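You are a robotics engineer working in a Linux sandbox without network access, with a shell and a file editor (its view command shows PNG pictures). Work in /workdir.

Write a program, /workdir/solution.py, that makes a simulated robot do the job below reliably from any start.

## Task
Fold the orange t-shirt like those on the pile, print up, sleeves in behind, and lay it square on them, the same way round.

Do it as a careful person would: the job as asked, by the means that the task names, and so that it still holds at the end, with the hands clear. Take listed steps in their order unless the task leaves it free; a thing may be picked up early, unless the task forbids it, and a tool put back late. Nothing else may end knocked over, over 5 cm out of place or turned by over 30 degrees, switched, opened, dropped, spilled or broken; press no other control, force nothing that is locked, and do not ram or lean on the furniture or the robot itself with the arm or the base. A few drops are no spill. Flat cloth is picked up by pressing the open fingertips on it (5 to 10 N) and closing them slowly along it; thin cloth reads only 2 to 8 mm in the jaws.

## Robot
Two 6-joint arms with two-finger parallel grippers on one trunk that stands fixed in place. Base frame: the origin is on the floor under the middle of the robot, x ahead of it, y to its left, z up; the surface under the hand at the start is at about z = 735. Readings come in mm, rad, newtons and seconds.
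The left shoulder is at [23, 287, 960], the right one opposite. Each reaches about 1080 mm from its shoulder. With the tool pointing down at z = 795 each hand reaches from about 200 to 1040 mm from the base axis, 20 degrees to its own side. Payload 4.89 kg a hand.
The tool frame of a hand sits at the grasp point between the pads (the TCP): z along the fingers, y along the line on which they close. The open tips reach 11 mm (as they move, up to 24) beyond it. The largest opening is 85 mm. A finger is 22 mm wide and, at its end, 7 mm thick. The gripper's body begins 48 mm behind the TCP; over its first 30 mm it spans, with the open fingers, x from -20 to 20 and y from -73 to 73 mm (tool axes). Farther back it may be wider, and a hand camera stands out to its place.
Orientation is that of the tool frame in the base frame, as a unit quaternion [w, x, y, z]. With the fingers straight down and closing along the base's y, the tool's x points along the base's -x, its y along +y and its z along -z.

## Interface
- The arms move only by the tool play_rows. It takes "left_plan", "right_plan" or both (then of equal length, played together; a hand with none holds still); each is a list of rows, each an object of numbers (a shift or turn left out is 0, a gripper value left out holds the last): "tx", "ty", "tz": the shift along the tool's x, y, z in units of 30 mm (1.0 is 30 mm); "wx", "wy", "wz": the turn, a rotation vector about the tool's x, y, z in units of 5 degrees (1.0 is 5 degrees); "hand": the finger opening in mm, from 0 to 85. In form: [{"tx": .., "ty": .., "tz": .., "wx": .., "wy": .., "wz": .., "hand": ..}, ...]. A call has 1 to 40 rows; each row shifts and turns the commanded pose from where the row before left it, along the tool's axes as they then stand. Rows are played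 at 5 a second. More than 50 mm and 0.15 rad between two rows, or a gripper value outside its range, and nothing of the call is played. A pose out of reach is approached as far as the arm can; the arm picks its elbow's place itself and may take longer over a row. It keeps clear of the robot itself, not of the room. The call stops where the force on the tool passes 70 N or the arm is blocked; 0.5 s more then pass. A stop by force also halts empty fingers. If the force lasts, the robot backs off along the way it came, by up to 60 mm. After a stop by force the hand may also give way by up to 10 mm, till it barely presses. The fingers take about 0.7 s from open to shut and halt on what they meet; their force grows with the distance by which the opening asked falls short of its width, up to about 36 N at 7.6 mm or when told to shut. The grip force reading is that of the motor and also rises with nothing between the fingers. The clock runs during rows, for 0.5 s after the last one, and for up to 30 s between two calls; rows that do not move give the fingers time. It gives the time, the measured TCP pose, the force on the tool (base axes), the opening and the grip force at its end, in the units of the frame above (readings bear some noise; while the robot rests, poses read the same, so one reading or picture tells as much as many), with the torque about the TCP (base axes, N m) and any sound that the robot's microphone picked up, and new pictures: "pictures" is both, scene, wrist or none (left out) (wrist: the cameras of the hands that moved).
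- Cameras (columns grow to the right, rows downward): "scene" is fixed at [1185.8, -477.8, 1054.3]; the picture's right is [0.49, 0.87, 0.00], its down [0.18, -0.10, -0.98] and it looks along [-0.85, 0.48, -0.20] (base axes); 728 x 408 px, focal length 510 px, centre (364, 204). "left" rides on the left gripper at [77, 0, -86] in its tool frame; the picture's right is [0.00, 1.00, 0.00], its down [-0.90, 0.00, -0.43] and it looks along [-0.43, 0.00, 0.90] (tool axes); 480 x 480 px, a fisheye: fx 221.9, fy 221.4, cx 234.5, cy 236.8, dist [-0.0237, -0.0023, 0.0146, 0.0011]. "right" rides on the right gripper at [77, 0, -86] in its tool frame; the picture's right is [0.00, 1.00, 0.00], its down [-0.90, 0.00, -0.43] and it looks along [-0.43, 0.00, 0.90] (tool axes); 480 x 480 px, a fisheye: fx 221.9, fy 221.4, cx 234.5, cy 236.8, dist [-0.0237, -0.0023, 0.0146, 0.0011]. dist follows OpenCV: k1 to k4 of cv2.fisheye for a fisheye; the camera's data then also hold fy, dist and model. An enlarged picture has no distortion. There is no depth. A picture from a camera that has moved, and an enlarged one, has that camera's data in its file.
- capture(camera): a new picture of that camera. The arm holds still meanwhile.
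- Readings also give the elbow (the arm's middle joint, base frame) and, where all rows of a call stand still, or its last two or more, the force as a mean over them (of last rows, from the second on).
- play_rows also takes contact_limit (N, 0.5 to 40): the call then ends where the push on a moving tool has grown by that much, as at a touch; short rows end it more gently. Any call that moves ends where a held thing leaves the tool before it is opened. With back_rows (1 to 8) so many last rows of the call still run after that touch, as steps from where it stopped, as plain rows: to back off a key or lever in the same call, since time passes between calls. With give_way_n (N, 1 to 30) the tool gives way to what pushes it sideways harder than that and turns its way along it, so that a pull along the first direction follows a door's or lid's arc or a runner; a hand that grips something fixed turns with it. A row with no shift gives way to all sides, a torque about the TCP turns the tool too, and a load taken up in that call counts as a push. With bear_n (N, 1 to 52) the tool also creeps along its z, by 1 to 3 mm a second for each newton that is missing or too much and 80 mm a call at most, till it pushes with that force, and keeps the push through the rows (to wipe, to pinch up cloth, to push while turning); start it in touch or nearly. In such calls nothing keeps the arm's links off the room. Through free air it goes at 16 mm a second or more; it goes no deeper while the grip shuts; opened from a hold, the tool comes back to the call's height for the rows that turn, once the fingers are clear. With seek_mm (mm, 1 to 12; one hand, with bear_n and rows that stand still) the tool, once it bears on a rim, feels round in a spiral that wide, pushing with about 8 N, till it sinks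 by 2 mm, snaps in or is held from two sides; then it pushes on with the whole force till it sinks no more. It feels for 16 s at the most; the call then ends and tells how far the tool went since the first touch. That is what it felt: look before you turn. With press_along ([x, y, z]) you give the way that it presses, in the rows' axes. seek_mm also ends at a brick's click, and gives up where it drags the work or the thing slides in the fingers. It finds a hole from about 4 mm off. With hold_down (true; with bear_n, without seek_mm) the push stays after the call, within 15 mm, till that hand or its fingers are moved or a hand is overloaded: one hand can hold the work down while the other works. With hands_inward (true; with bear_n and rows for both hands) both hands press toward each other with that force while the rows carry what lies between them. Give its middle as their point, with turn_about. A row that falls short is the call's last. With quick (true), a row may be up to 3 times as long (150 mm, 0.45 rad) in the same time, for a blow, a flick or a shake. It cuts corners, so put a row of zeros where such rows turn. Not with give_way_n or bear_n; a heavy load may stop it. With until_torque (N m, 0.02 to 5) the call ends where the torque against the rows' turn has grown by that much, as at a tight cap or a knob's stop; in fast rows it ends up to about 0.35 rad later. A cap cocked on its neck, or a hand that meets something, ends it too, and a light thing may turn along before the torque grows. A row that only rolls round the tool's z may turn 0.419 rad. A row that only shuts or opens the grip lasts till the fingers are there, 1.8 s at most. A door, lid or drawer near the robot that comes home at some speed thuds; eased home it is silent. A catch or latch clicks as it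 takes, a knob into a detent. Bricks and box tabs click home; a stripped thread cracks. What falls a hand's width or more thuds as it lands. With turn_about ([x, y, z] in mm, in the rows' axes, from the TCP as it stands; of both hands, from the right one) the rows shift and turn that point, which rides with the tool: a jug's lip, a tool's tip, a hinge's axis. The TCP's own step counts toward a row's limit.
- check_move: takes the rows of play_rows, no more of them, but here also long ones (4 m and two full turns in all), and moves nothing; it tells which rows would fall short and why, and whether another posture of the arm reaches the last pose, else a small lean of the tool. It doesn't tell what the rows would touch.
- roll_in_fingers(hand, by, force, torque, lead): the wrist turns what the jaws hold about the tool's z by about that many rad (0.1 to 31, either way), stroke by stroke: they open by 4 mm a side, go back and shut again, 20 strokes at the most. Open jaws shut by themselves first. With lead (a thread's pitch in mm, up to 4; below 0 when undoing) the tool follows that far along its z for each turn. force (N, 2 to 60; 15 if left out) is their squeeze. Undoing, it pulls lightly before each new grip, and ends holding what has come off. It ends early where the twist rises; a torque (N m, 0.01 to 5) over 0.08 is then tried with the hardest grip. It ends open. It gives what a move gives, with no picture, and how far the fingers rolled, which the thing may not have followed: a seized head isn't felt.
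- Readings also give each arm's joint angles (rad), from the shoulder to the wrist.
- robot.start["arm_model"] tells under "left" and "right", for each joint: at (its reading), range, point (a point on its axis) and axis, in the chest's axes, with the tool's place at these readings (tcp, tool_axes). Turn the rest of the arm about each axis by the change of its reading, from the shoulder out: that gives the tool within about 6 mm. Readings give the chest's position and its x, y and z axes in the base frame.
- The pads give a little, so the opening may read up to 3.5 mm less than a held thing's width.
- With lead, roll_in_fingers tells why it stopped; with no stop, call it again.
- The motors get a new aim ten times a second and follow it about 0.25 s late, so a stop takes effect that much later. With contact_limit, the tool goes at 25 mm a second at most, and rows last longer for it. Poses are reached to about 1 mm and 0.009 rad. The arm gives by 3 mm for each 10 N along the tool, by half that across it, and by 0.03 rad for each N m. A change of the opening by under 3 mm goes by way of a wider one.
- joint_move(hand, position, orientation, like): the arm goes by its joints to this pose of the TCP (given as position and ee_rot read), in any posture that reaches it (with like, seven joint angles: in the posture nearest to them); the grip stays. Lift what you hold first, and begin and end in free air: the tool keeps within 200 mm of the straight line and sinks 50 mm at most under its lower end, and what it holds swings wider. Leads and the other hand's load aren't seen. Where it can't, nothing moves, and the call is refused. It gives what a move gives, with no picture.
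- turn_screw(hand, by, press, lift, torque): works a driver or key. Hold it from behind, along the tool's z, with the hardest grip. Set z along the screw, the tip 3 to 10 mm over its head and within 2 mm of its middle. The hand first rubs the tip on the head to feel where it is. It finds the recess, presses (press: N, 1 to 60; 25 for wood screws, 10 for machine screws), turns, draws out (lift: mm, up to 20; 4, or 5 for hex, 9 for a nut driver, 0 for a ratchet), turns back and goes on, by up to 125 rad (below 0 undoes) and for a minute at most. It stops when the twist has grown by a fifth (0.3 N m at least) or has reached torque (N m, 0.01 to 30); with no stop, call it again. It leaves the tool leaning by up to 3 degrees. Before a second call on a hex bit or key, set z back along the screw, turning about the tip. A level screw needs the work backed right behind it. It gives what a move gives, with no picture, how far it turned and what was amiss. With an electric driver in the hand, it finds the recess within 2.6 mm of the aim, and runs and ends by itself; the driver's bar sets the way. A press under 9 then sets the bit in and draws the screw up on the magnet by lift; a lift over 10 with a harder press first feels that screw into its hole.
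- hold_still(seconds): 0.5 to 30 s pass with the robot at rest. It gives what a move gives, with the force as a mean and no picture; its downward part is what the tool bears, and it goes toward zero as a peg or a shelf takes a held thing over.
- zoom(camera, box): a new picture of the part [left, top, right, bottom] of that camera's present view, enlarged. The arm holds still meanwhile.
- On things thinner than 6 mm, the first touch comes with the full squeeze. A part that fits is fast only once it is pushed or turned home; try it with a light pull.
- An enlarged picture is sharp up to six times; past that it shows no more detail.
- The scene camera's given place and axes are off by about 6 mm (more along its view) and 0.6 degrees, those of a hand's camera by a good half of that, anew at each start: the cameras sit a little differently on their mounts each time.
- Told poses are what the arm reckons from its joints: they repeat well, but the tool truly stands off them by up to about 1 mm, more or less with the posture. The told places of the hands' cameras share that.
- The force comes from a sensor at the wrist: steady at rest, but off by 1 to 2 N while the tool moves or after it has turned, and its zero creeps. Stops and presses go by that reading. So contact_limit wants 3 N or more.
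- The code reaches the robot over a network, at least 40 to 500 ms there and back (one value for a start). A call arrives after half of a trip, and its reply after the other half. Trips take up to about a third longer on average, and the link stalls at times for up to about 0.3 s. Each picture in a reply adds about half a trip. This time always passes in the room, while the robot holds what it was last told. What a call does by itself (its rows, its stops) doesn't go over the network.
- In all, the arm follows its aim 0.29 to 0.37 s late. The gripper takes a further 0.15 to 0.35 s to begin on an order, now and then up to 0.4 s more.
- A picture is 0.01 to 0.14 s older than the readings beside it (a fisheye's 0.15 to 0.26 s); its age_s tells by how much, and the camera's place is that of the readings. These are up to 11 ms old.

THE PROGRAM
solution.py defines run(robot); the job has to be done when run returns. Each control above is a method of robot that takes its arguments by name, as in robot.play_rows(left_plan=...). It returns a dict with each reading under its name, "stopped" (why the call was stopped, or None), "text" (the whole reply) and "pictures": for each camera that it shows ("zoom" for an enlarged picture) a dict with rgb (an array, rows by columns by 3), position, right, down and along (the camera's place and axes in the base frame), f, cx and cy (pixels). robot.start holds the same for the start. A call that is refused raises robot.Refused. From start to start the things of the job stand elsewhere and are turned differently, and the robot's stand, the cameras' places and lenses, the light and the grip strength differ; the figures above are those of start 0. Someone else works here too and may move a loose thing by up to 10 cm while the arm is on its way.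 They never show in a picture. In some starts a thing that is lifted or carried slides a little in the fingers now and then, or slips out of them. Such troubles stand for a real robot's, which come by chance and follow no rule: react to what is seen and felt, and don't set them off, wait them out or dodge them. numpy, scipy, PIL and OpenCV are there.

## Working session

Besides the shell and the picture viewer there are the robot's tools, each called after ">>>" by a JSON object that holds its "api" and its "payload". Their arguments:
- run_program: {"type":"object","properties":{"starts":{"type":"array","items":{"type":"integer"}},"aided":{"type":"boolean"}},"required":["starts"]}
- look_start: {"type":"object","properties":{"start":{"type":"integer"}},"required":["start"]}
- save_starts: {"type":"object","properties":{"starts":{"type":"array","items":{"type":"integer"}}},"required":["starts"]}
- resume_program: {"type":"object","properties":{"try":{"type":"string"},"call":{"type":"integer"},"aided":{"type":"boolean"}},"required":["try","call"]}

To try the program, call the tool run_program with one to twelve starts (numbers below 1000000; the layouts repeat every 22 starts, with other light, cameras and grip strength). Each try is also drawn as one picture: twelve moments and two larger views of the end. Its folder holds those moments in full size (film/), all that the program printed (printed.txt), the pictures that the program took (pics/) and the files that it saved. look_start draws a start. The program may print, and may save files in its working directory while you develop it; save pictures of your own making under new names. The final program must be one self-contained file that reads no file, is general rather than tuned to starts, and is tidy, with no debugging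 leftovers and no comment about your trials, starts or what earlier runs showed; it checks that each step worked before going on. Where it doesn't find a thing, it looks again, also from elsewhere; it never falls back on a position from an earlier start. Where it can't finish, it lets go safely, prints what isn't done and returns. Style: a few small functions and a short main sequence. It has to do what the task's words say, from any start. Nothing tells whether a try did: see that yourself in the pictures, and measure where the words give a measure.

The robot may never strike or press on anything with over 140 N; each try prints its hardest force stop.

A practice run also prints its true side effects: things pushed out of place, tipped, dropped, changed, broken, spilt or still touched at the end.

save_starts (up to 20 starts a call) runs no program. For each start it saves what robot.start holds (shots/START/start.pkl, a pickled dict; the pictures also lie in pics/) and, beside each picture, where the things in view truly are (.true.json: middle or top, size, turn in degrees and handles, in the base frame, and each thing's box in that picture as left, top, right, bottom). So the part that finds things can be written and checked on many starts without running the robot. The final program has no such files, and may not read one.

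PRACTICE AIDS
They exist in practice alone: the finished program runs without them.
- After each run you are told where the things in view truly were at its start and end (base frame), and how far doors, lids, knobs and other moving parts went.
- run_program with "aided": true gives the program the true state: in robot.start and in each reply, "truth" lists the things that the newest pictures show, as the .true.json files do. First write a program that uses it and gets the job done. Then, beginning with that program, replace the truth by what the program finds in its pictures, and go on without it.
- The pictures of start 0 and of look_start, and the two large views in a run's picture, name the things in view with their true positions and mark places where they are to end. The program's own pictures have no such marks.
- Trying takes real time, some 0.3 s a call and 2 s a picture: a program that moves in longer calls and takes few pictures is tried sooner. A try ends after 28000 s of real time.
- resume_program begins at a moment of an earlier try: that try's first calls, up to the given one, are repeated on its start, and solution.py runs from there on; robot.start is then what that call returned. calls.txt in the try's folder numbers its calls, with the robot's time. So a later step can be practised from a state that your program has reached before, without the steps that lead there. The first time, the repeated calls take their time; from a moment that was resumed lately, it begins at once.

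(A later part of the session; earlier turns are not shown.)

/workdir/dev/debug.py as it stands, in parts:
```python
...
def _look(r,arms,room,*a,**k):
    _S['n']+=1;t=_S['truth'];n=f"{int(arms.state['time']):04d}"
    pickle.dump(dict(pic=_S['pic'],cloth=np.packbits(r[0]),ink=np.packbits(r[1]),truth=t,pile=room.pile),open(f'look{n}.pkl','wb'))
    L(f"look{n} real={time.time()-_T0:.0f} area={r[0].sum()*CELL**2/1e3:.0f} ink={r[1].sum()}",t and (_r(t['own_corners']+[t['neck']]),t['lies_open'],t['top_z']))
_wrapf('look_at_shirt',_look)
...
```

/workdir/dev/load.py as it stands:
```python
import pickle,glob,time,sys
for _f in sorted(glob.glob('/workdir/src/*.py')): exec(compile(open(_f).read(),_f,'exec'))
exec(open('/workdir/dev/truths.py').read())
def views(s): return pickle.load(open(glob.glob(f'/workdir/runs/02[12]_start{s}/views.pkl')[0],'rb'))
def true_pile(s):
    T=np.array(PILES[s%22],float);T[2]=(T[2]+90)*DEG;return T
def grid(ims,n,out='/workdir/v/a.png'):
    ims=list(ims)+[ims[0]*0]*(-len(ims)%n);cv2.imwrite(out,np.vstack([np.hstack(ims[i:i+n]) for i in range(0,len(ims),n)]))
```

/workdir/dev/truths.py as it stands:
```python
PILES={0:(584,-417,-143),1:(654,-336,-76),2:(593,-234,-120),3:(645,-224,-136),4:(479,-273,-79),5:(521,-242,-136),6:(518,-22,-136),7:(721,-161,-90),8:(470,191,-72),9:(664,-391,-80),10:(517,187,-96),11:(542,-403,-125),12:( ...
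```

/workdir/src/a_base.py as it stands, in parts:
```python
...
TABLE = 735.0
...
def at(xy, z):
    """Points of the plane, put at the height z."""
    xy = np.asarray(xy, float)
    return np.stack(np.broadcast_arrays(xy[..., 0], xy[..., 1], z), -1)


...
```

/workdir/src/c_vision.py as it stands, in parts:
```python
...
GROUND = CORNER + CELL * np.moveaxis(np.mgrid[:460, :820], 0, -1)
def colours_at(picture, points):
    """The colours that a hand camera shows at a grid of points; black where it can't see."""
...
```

>>> {"api": "run_program", "payload": {"starts": [0,1,3,4,6,7,8,10,12,15,20,21], "aided": true}}

```text
start 0: the program ran to its end; ended at 135 s after 56 calls; force stops 0; side effects: none; picture: runs/024_start0/film.png
truly, at the start (base frame, mm): orange t-shirt middle [796.0, -135.0, 765.0], its own corners (two of the hem, then the upper outer ends) [[747.0, -71.0, 737.0], [770.0, -151.0, 740.0], [735.0, -196.0, 736.0], [806.0, -30.0, 736.0]], the middle of its top edge [860.0, -214.0, 744.0], 17% lying open; folded orange t-shirt middle [584.0, -417.0, 766.0], turned -143.0 degrees; folded orange t-shirt middle [587.0, -426.0, 745.0], turned -145.0 degrees
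truly, at the end (base frame, mm): orange t-shirt middle [912.0, -87.0, 744.0], its own corners (two of the hem, then the upper outer ends) [[970.0, 89.0, 737.0], [748.0, -85.0, 737.0], [1050.0, -333.0, 740.0], [763.0, 57.0, 736.0]], the middle of its top edge [839.0, -216.0, 740.0], 45% lying open

start 1: the program ran to its end; ended at 122 s after 56 calls; force stops 0; side effects: none; picture: runs/024_start1/film.png
truly, at the start (base frame, mm): orange t-shirt middle [661.0, -32.0, 765.0], its own corners (two of the hem, then the upper outer ends) [[583.0, -13.0, 737.0], [651.0, -61.0, 740.0], [652.0, -117.0, 736.0], [603.0, 56.0, 736.0]], the middle of its top edge [761.0, -53.0, 744.0], 18% lying open; folded orange t-shirt middle [654.0, -336.0, 766.0], turned -76.0 degrees; folded orange t-shirt middle [664.0, -323.0, 745.0], turned -79.0 degrees; aluminium knob middle [540.0, 420.0, 743.0], turned -90.0 degrees; copper dome tweeter middle [615.0, 450.0, 744.0], turned -90.0 degrees; felt damper middle [615.0, 510.0, 755.0], turned -90.0 degrees; walnut front plate middle [745.0, 470.0, 745.0], turned -88.0 degrees; leaflet middle [939.0, 530.0, 868.0], turned -90.0 degrees
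truly, at the end (base frame, mm): orange t-shirt middle [637.0, 74.0, 742.0], its own corners (two of the hem, then the upper outer ends) [[497.0, 326.0, 743.0], [752.0, 123.0, 737.0], [517.0, -181.0, 752.0], [838.0, 206.0, 739.0]], the middle of its top edge [747.0, -68.0, 737.0], 61% lying open

start 3: the program ran to its end; ended at 157 s after 68 calls; force stops 0; side effects: none; picture: runs/024_start3/film.png
truly, at the start (base frame, mm): orange t-shirt middle [797.0, -26.0, 765.0], its own corners (two of the hem, then the upper outer ends) [[764.0, 47.0, 737.0], [768.0, -36.0, 740.0], [723.0, -71.0, 736.0], [831.0, 73.0, 736.0]], the middle of its top edge [841.0, -119.0, 744.0], 18% lying open; folded orange t-shirt middle [645.0, -224.0, 766.0], turned -136.0 degrees; folded orange t-shirt middle [653.0, -229.0, 745.0], turned -139.0 degrees
truly, at the end (base frame, mm): orange t-shirt middle [575.0, -227.0, 765.0], its own corners (two of the hem, then the upper outer ends) [[366.0, -87.0, 744.0], [685.0, -101.0, 765.0], [734.0, -480.0, 744.0], [519.0, -26.0, 741.0]], the middle of its top edge [716.0, -203.0, 780.0], 52% lying open; folded orange t-shirt middle [645.0, -224.0, 766.0], turned -136.0 degrees; folded orange t-shirt middle [653.0, -229.0, 745.0], turned -139.0 degrees

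start 4: the program ran to its end; ended at 129 s after 57 calls; force stops 0; side effects: none; picture: runs/024_start4/film.png
truly, at the start (base frame, mm): orange t-shirt middle [498.0, 18.0, 765.0], its own corners (two of the hem, then the upper outer ends) [[420.0, 36.0, 737.0], [488.0, -11.0, 740.0], [490.0, -68.0, 736.0], [439.0, 105.0, 736.0]], the middle of its top edge [598.0, -2.0, 744.0], 18% lying open; leaflet middle [739.0, 530.0, 868.0], turned -90.0 degrees; folded orange t-shirt middle [479.0, -273.0, 766.0], turned -79.0 degrees; walnut front plate middle [545.0, 470.0, 745.0], turned -88.0 degrees; folded orange t-shirt middle [490.0, -261.0, 745.0], turned -82.0 degrees; copper dome tweeter middle [415.0, 450.0, 744.0], turned -90.0 degrees; felt damper middle [415.0, 510.0, 755.0], turned -90.0 degrees; aluminium knob middle [340.0, 420.0, 743.0], turned -90.0 degrees
truly, at the end (base frame, mm): orange t-shirt middle [601.0, -248.0, 758.0], its own corners (two of the hem, then the upper outer ends) [[594.0, -288.0, 789.0], [629.0, 12.0, 753.0], [375.0, -172.0, 746.0], [724.0, -471.0, 751.0]], the middle of its top edge [514.0, -390.0, 755.0], 53% lying open; folded orange t-shirt middle [479.0, -273.0, 766.0], turned -79.0 degrees; folded orange t-shirt middle [490.0, -261.0, 745.0], turned -82.0 degrees

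start 6: the program ran to its end; ended at 158 s after 87 calls; force stops 1, the hardest at 70 N; side effects: none; picture: runs/024_start6/film.png
truly, at the start (base frame, mm): orange t-shirt middle [790.0, 231.0, 765.0], its own corners (two of the hem, then the upper outer ends) [[725.0, 278.0, 737.0], [769.0, 208.0, 740.0], [748.0, 156.0, 736.0], [771.0, 334.0, 736.0]], the middle of its top edge [873.0, 172.0, 744.0], 18% lying open; folded orange t-shirt middle [518.0, -22.0, 766.0], turned -136.0 degrees; folded orange t-shirt middle [526.0, -27.0, 745.0], turned -139.0 degrees
truly, at the end (base frame, mm): orange t-shirt middle [794.0, 115.0, 747.0], its own corners (two of the hem, then the upper outer ends) [[689.0, 364.0, 737.0], [742.0, 207.0, 753.0], [820.0, -179.0, 749.0], [845.0, 314.0, 742.0]], the middle of its top edge [846.0, 81.0, 737.0], 44% lying open; folded orange t-shirt middle [526.0, -27.0, 745.0], turned -139.0 degrees; folded orange t-shirt middle [518.0, -22.0, 766.0], turned -136.0 degrees; aluminium knob middle [962.0, 622.0, 743.0], turned -135.0 degrees; copper dome tweeter middle [1036.0, 590.0, 744.0], turned -135.0 degrees

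start 7: the program ran to its end; ended at 131 s after 57 calls; force stops 0; side effects: none; picture: runs/024_start7/film.png
truly, at the start (base frame, mm): orange t-shirt middle [770.0, 67.0, 765.0], its own corners (two of the hem, then the upper outer ends) [[690.0, 76.0, 737.0], [762.0, 37.0, 740.0], [770.0, -20.0, 736.0], [702.0, 147.0, 736.0]], the middle of its top edge [871.0, 56.0, 744.0], 18% lying open; folded orange t-shirt middle [721.0, -161.0, 766.0], turned -90.0 degrees; folded orange t-shirt middle [730.0, -158.0, 745.0], turned -93.0 degrees; aluminium knob middle [640.0, 520.0, 743.0], turned -90.0 degrees; copper dome tweeter middle [715.0, 550.0, 744.0], turned -90.0 degrees; felt damper middle [715.0, 610.0, 755.0], turned -90.0 degrees
truly, at the end (base frame, mm): orange t-shirt middle [820.0, -136.0, 760.0], its own corners (two of the hem, then the upper outer ends) [[954.0, 96.0, 737.0], [909.0, -20.0, 758.0], [978.0, -352.0, 739.0], [588.0, -34.0, 753.0]], the middle of its top edge [705.0, -281.0, 758.0], 61% lying open; folded orange t-shirt middle [721.0, -161.0, 766.0], turned -90.0 degrees

start 8: the program ran to its end; ended at 109 s after 55 calls; force stops 0; side effects: none; picture: runs/024_start8/film.png
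truly, at the start (base frame, mm): orange t-shirt middle [489.0, 542.0, 765.0], its own corners (two of the hem, then the upper outer ends) [[417.0, 577.0, 737.0], [473.0, 516.0, 740.0], [461.0, 460.0, 736.0], [452.0, 640.0, 736.0]], the middle of its top edge [582.0, 499.0, 744.0], 18% lying open; folded orange t-shirt middle [470.0, 191.0, 766.0], turned -72.0 degrees; folded orange t-shirt middle [479.0, 205.0, 745.0], turned -75.0 degrees
truly, at the end (base frame, mm): orange t-shirt middle [401.0, 297.0, 760.0], its own corners (two of the hem, then the upper outer ends) [[370.0, 543.0, 744.0], [574.0, 291.0, 776.0], [305.0, 29.0, 748.0], [514.0, 471.0, 742.0]], the middle of its top edge [510.0, 206.0, 781.0], 52% lying open; folded orange t-shirt middle [470.0, 191.0, 766.0], turned -72.0 degrees; folded orange t-shirt middle [479.0, 205.0, 745.0], turned -75.0 degrees

start 10: the program ran to its end; ended at 133 s after 68 calls; force stops 1, the hardest at 76 N; side effects: none; picture: runs/024_start10/film.png
truly, at the start (base frame, mm): orange t-shirt middle [617.0, 392.0, 765.0], its own corners (two of the hem, then the upper outer ends) [[546.0, 432.0, 737.0], [598.0, 367.0, 740.0], [584.0, 313.0, 736.0], [585.0, 492.0, 736.0]], the middle of its top edge [706.0, 344.0, 744.0], 18% lying open; folded orange t-shirt middle [517.0, 187.0, 766.0], turned -96.0 degrees; folded orange t-shirt middle [527.0, 185.0, 745.0], turned -98.0 degrees; aluminium knob middle [440.0, 870.0, 743.0], turned -90.0 degrees; copper dome tweeter middle [515.0, 900.0, 744.0], turned -90.0 degrees
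truly, at the end (base frame, mm): orange t-shirt middle [641.0, 232.0, 758.0], its own corners (two of the hem, then the upper outer ends) [[719.0, 482.0, 737.0], [489.0, 266.0, 796.0], [753.0, -24.0, 742.0], [507.0, 377.0, 736.0]], the middle of its top edge [544.0, 111.0, 778.0], 50% lying open; folded orange t-shirt middle [517.0, 187.0, 766.0], turned -96.0 degrees; folded orange t-shirt middle [527.0, 185.0, 745.0], turned -98.0 degrees

start 12: the program ran to its end; ended at 122 s after 57 calls; force stops 0; side effects: none; picture: runs/024_start12/film.png
truly, at the start (base frame, mm): orange t-shirt middle [795.0, -36.0, 765.0], its own corners (two of the hem, then the upper outer ends) [[716.0, -23.0, 737.0], [787.0, -65.0, 740.0], [792.0, -122.0, 736.0], [732.0, 48.0, 736.0]], the middle of its top edge [896.0, -51.0, 744.0], 18% lying open; aluminium knob middle [640.0, 420.0, 743.0], turned -90.0 degrees; copper dome tweeter middle [715.0, 450.0, 744.0], turned -90.0 degrees; felt damper middle [715.0, 510.0, 755.0], turned -90.0 degrees; folded orange t-shirt middle [831.0, -369.0, 766.0], turned -83.0 degrees; folded orange t-shirt middle [843.0, -359.0, 745.0], turned -85.0 degrees; walnut front plate middle [845.0, 470.0, 745.0], turned -88.0 degrees
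truly, at the end (base frame, mm): orange t-shirt middle [857.0, 36.0, 744.0], its own corners (two of the hem, then the upper outer ends) [[907.0, 307.0, 744.0], [862.0, 128.0, 736.0], [1001.0, -204.0, 753.0], [630.0, 116.0, 741.0]], the middle of its top edge [775.0, -130.0, 737.0], 57% lying open

start 15: the program ran to its end; ended at 118 s after 57 calls; force stops 0; side effects: none; picture: runs/024_start15/film.png
truly, at the start (base frame, mm): orange t-shirt middle [670.0, 10.0, 765.0], its own corners (two of the hem, then the upper outer ends) [[596.0, 40.0, 737.0], [656.0, -17.0, 740.0], [648.0, -73.0, 736.0], [626.0, 106.0, 736.0]], the middle of its top edge [765.0, -26.0, 744.0], 18% lying open; folded orange t-shirt middle [797.0, -209.0, 766.0], turned -105.0 degrees; folded orange t-shirt middle [807.0, -211.0, 745.0], turned -107.0 degrees; aluminium knob middle [590.0, 470.0, 743.0], turned -90.0 degrees; copper dome tweeter middle [665.0, 500.0, 744.0], turned -90.0 degrees
truly, at the end (base frame, mm): orange t-shirt middle [859.0, -121.0, 761.0], its own corners (two of the hem, then the upper outer ends) [[841.0, 120.0, 737.0], [686.0, -128.0, 782.0], [999.0, -368.0, 749.0], [709.0, -1.0, 736.0]], the middle of its top edge [791.0, -253.0, 780.0], 50% lying open; folded orange t-shirt middle [797.0, -209.0, 766.0], turned -105.0 degrees; folded orange t-shirt middle [807.0, -211.0, 745.0], turned -107.0 degrees

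start 20: the program ran to its end; ended at 128 s after 55 calls; force stops 0; side effects: none; picture: runs/024_start20/film.png
truly, at the start (base frame, mm): orange t-shirt middle [478.0, 19.0, 765.0], its own corners (two of the hem, then the upper outer ends) [[409.0, 61.0, 737.0], [458.0, -6.0, 740.0], [441.0, -60.0, 736.0], [450.0, 120.0, 736.0]], the middle of its top edge [565.0, -33.0, 744.0], 18% lying open; folded orange t-shirt middle [504.0, -329.0, 766.0], turned -63.0 degrees; folded orange t-shirt middle [511.0, -320.0, 745.0], turned -65.0 degrees; leaflet middle [738.0, 530.0, 868.0], turned -90.0 degrees; walnut front plate middle [545.0, 470.0, 745.0], turned -88.0 degrees; copper dome tweeter middle [415.0, 450.0, 744.0], turned -90.0 degrees; felt damper middle [415.0, 510.0, 755.0], turned -90.0 degrees; aluminium knob middle [340.0, 420.0, 743.0], turned -90.0 degrees
truly, at the end (base frame, mm): orange t-shirt middle [465.0, 88.0, 744.0], its own corners (two of the hem, then the upper outer ends) [[506.0, 154.0, 740.0], [319.0, 297.0, 754.0], [687.0, 218.0, 743.0], [343.0, -158.0, 745.0]], the middle of its top edge [595.0, -49.0, 737.0], 66% lying open; aluminium knob middle [340.0, 420.0, 743.0], turned -90.0 degrees; copper dome tweeter middle [415.0, 450.0, 744.0], turned -90.0 degrees; felt damper middle [415.0, 510.0, 755.0], turned -90.0 degrees; walnut front plate middle [545.0, 470.0, 745.0], turned -88.0 degrees; folded orange t-shirt middle [504.0, -329.0, 766.0], turned -63.0 degrees; folded orange t-shirt middle [511.0, -320.0, 745.0], turned -65.0 degrees

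start 21: the program ran to its end; ended at 163 s after 78 calls; force stops 0; side effects: none; picture: runs/024_start21/film.png
truly, at the start (base frame, mm): orange t-shirt middle [801.0, -36.0, 765.0], its own corners (two of the hem, then the upper outer ends) [[728.0, -2.0, 737.0], [785.0, -63.0, 740.0], [774.0, -118.0, 736.0], [763.0, 61.0, 736.0]], the middle of its top edge [894.0, -78.0, 744.0], 18% lying open; aluminium knob middle [640.0, 420.0, 743.0], turned -90.0 degrees; copper dome tweeter middle [715.0, 450.0, 744.0], turned -90.0 degrees; felt damper middle [715.0, 510.0, 755.0], turned -90.0 degrees
truly, at the end (base frame, mm): orange t-shirt middle [719.0, 39.0, 743.0], its own corners (two of the hem, then the upper outer ends) [[591.0, 265.0, 737.0], [767.0, 119.0, 749.0], [601.0, -226.0, 752.0], [913.0, 179.0, 739.0]], the middle of its top edge [850.0, -102.0, 737.0], 63% lying open
```

```bash
cd /workdir && cat > dev/looks.py <<'E'
exec(open('/workdir/dev/load.py').read())
def rdirs(run): return sorted(glob.glob(f'/workdir/runs/{run}_start*'),key=lambda d:int(d.split('start')[1]))
def load(f):
    d=pickle.load(open(f,'rb'))
    for k in('cloth','ink'): d[k]=np.unpackbits(d[k])[:GROUND[...,0].size].reshape(GROUND.shape[:2])>0
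    return d
def tile(f,size=260,span=700,z=8,draw=None):
    d=load(f);c=np.array(cv2.minEnclosingCircle(np.float32(GROUND[d['cloth']]))[0]);k=span/size
    P=c-k*(np.moveaxis(np.mgrid[:size,:size],0,-1)-size/2)
    im=np.uint8(np.moveaxis(colours_at(d['pic'],at(P,TABLE+z)),0,-1))[...,::-1].copy()
    px=lambda p:tuple(int(v) for v in ((c-np.asarray(p)[:2])/k+size/2)[::-1])
    if d['truth']:
        for t,p in zip('hhssn',d['truth']['own_corners']+[d['truth']['neck']]): cv2.putText(im,t,tuple(np.add(px(p),[-4,4]).tolist()),0,.45,(255,255,0))
    if draw: draw(im,px,d)
    cv2.putText(im,f.split('start')[1].replace('/look',' ')[:-4],(2,12),0,.45,(0,255,255));return im
if __name__=='__main__':
    run,sl,cols,size=sys.argv[1:5];sl=slice(*[int(x) if x else None for x in sl.split(':')]);span=int(sys.argv[5]) if len(sys.argv)>5 else 700
    grid([tile(f,int(size),span) for D in rdirs(run) if len(sys.argv)<7 or D.split('start')[1] in sys.argv[6:] for f in sorted(glob.glob(D+'/look*.pkl'))[sl]],int(cols))
E
python3 dev/looks.py 024 1: 8 240; for s in 1 6 10; do cut -c1-260 runs/024_start$s/log.txt; done; grep -h "SETB\|end real\|!" runs/024*/log.txt | cut -c1-200
```

```text
pile [652, -342] 11.8
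look0023 real=31 area=32 ink=0 ([[583, -13, 737], [651, -61, 740], [652, -117, 736], [603, 56, 736], [761, -53, 744]], 0.18, 823.0)
diam 253
  go right t=24 cpu=3 cost=0.4 from [595, 49] yaw 137 to [884, -213, 16] yaw 120 tilts [0, 0, 15, 40, 52, 42, 21, 33, 33, 33]
   drift [2 6]
   pinched [('right', 4.0, 18.7, np.float64(4.4))]
look0054 real=258 area=69 ink=0 ([[843, 51, 737], [618, 119, 737], [695, 197, 737], [887, -204, 767], [812, -20, 740]], 0.38, 769.0)
diam 484
  go right t=54 cpu=5 cost=0.4 from [683, 181] yaw 102 to [884, -213, 16] yaw 120 tilts [0, 15, 28, 52, 42, 21, 33, 33, 33]
   drift [ 8 -4]
   pinched [('right', 4.8, 3.0, np.float64(2.8))]
look0089 real=435 area=70 ink=0 ([[601, 214, 737], [626, 52, 745], [886, -211, 752], [730, 254, 749], [736, -8, 748]], 0.39, 774.0)
diam 548
  go left t=89 cpu=7 cost=0.6 from [612, 212] yaw 122 to [510, 327, 16] yaw 90 tilts [0, 0, 15, 40, 40, 31, 21, 21, 21]
  go right t=89 cpu=7 cost=0.6 from [873, -207] yaw -58 to [510, -167, 16] yaw -90 tilts [0, 15, 28, 40, 40, 31, 21, 21, 21]
   drift [ 4 -2]
   drift [ 8 -4]
   pinched [('left', 2.9, 15.6, np.float64(2.4)), ('right', 3.2, 20.7, np.float64(3.0))]
look0121 real=605 area=111 ink=692 ([[497, 326, 743], [752, 123, 737], [517, -181, 752], [838, 206, 739], [747, -68, 737]], 0.61, 765.0)
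diam 520
end real=605
pile [514, -25] 311.8
look0027 real=37 area=30 ink=0 ([[725, 278, 737], [769, 208, 740], [748, 156, 736], [771, 334, 736], [873, 172, 744]], 0.18, 823.0)
diam 251
  go left t=27 cpu=3 cost=0.5 from [757, 331] yaw 117 to [810, -157, 16] yaw 90 tilts [0, 0, 15, 28, 28, 21, 31, 31, 42]
   drift [4 4]
   pinched [('left', 4.3, 8.9, np.float64(4.7))]
look0055 real=269 area=57 ink=0 ([[897, 117, 737], [789, 245, 736], [841, 286, 737], [816, -139, 770], [819, 53, 737]], 0.33, 783.0)
diam 468
  go left t=56 cpu=4 cost=0.5 from [822, 264] yaw 77 to [810, -157, 16] yaw 90 tilts [0, 0, 15, 28, 28, 21, 31, 31, 42]
   drift [2 2]
   pinched [('left', 4.9, 6.3, np.float64(3.4))]
look0085 real=463 area=76 ink=160 ([[694, 373, 738], [739, 215, 752], [821, -161, 753], [847, 317, 742], [843, 85, 737]], 0.44, 784.0)
diam 554
  go left t=85 cpu=6 cost=0.6 from [696, 339] yaw 103 to [1033, 416, 16] yaw 80 tilts [0, 0, 15, 28, 28, 31, 48, 42, 48]
  go right t=85 cpu=6 cost=0.2 from [809, -149] yaw -77 to [947, -76, 16] yaw -100 tilts [0, 0, 0, 0, 0, 15, 30, 30, 30]
   drift [0 4]
   drift [ 0 -4]
  ! play stopped in row 5 (right hand): the force on the tool passed its limit at 70 N (the readings are from after the stop); the commanded pose is now the measured one [] [([698, 353, 758], [-0.082, 0.684, 0.0, 1.717, 2.391, 1.634, 0.148], 27.2), ([816, -164
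  SETBACK in pinch : the fingers caught no cloth
setback the fingers caught no cloth
look0121 real=768 area=77 ink=191 ([[696, 364, 743], [741, 206, 754], [817, -173, 752], [844, 314, 742], [845, 81, 737]], 0.44, 783.0)
diam 548
  go left t=122 cpu=9 cost=0.6 from [696, 329] yaw 104 to [1033, 413, 16] yaw 80 tilts [0, 0, 0, 15, 15, 21, 40, 31, 48]
  go right t=122 cpu=9 cost=0.2 from [814, -151] yaw -76 to [947, -73, 16] yaw -100 tilts [0, 0, 0, 0, 0, 15, 30, 30, 30]
   drift [0 4]
   drift [ 0 -4]
  SETBACK in pinch : the fingers caught no cloth
setback the fingers caught no cloth
  ! play stopped in row 4 (right hand): the held thing left the tool; the commanded pose is now the measured one [] [([687, 335, 795], [-0.075, 0.6, 0.0, 1.747, 2.347, 1.58, 0.171], 49.1), ([809, -156, 798], [0.169, 0.911, 0.0, 1.145, 2.059, 1.573, -0.079], 49
  SETBACK in look_at_shirt : an arm was stopped on its way
Traceback (most recent call last):
  File "solution.py", line 802, in run
    try: _run(robot)
         ~~~~^^^^^^^
  File "solution.py", line 755, in run
    look_at_shirt(arms, room, spot)
    ~~~~~~~~~~~~~^^^^^^^^^^^^^^^^^^
  File "solution.py", line 767, in g
    try: r=f(*a,**k)
           ~^^^^^^^^
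  File "solution.py", line 581, in look_at_shirt
    picture = view(arms, spot, height)
  File "solution.py", line 547, in view
    arms.travel({hand: q})
    ~~~~~~~~~~~^^^^^^^^^^^
  File "solution.py", line 223, in travel
    raise Setback("an arm was stopped on its way")
<run_path>.Setback: an arm was stopped on its way

end real=924
pile [513, 187] 353.3
look0026 real=36 area=30 ink=0 ([[546, 432, 737], [598, 367, 740], [584, 313, 736], [585, 492, 736], [706, 344, 744]], 0.18, 823.0)
diam 252
  go left t=26 cpu=3 cost=0.4 from [571, 493] yaw 125 to [775, -7, 16] yaw 80 tilts [0, 0, 15, 40, 40, 40, 21, 33, 33, 33]
   drift [2 4]
  ! play stopped in row 6 (left hand): the force on the tool passed its limit at 76 N (the readings are from after the stop); the commanded pose is now the measured one [] [([568, 511, 761], [-0.405, 0.483, 0.0, 2.101, 2.573, 1.644, 0.211], 17.5)]
   pinched [('left', 17.5, 15.2, np.float64(1.7))]
look0069 real=460 area=60 ink=0 ([[852, 231, 738], [804, 436, 737], [871, 434, 739], [795, -6, 763], [799, 223, 737]], 0.34, 777.0)
diam 472
  go left t=69 cpu=4 cost=0.4 from [849, 418] yaw 66 to [775, -7, 16] yaw 80 tilts [0, 0, 15, 42, 42, 21, 33, 33, 33]
   drift [4 4]
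   pinched [('left', 2.9, 18.9, np.float64(2.5))]
look0098 real=636 area=54 ink=0 ([[820, 433, 737], [838, 368, 775], [784, -10, 742], [915, 428, 737], [807, 179, 741]], 0.32, 785.0)
diam 497
  go left t=99 cpu=6 cost=0.2 from [860, 446] yaw 79 to [750, 421, 16] yaw 90 tilts [0, 0, 0, 0, 0, 0, 0, 15, 30, 30, 30]
  go right t=99 cpu=6 cost=0.2 from [775, 12] yaw -101 to [750, -21, 16] yaw -90 tilts [0, 0, 0, 0, 0, 0, 0, 15, 30, 30, 30]
   drift [0 2]
   drift [ 4 -6]
   pinched [('left', 2.4, 41.8, np.float64(4.1)), ('right', 2.4, 42.5, np.float64(3.7))]
look0132 real=787 area=54 ink=0 ([[719, 482, 737], [489, 266, 796], [753, -24, 742], [507, 377, 736], [544, 111, 778]], 0.5, 798.0)
diam 478
end real=787
end real=734
end real=605
  ! play stopped in row 6 (left hand): the force on the tool passed its limit at 76 N (the readings are from after the stop); the commanded pose is now the measured one [] [([568, 511, 761], [-0.405, 
end real=787
end real=652
end real=649
  ! play None ["left hand out of reach, approached as far as the arm can: row 5 (row 5: the arm would meet the robot's body; short by 23.0 mm and 0.0 rad)"] [([224, 302, 917], [-0.36, -0.719, 0.0, 2.5
  SETBACK in look_at_shirt : an arm was stopped on its way
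  ! play None ["left hand out of reach, approached as far as the arm can: row 1 (row 1: the arm would meet the robot's body; short by 41.0 mm and 0.105 rad)"] [([224, 302, 917], [-0.36, -0.714, 0.0, 2
  SETBACK in look_at_shirt : an arm was stopped on its way
end real=662
  ! play stopped in row 6 (right hand): the held thing left the tool; the commanded pose is now the measured one [] [([770, 236, 760], [0.091, 0.836, 0.0, 1.41, 2.258, 1.632, -0.222], 18.1), ([616, -2
  SETBACK in pinch : the fingers caught no cloth
end real=871
end real=810
end real=679
  ! play stopped in row 5 (right hand): the force on the tool passed its limit at 70 N (the readings are from after the stop); the commanded pose is now the measured one [] [([698, 353, 758], [-0.082,
  SETBACK in pinch : the fingers caught no cloth
  SETBACK in pinch : the fingers caught no cloth
  ! play stopped in row 4 (right hand): the held thing left the tool; the commanded pose is now the measured one [] [([687, 335, 795], [-0.075, 0.6, 0.0, 1.747, 2.347, 1.58, 0.171], 49.1), ([809, -156
  SETBACK in look_at_shirt : an arm was stopped on its way
end real=924
end real=631
  ! play None ["left hand out of reach, approached as far as the arm can: row 5 (row 5: the arm would meet the robot's body; short by 11.0 mm and 0.0 rad)"] [([249, 436, 936], [-0.974, -0.487, 0.0, 2.
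  SETBACK in look_at_shirt : an arm was stopped on its way
  ! play None ["left hand out of reach, approached as far as the arm can: row 1 (row 1: the arm would meet the robot's body; short by 41.0 mm and 0.035 rad)"] [([249, 437, 936], [-0.976, -0.482, 0.0, 
  SETBACK in look_at_shirt : an arm was stopped on its way
end real=604
```

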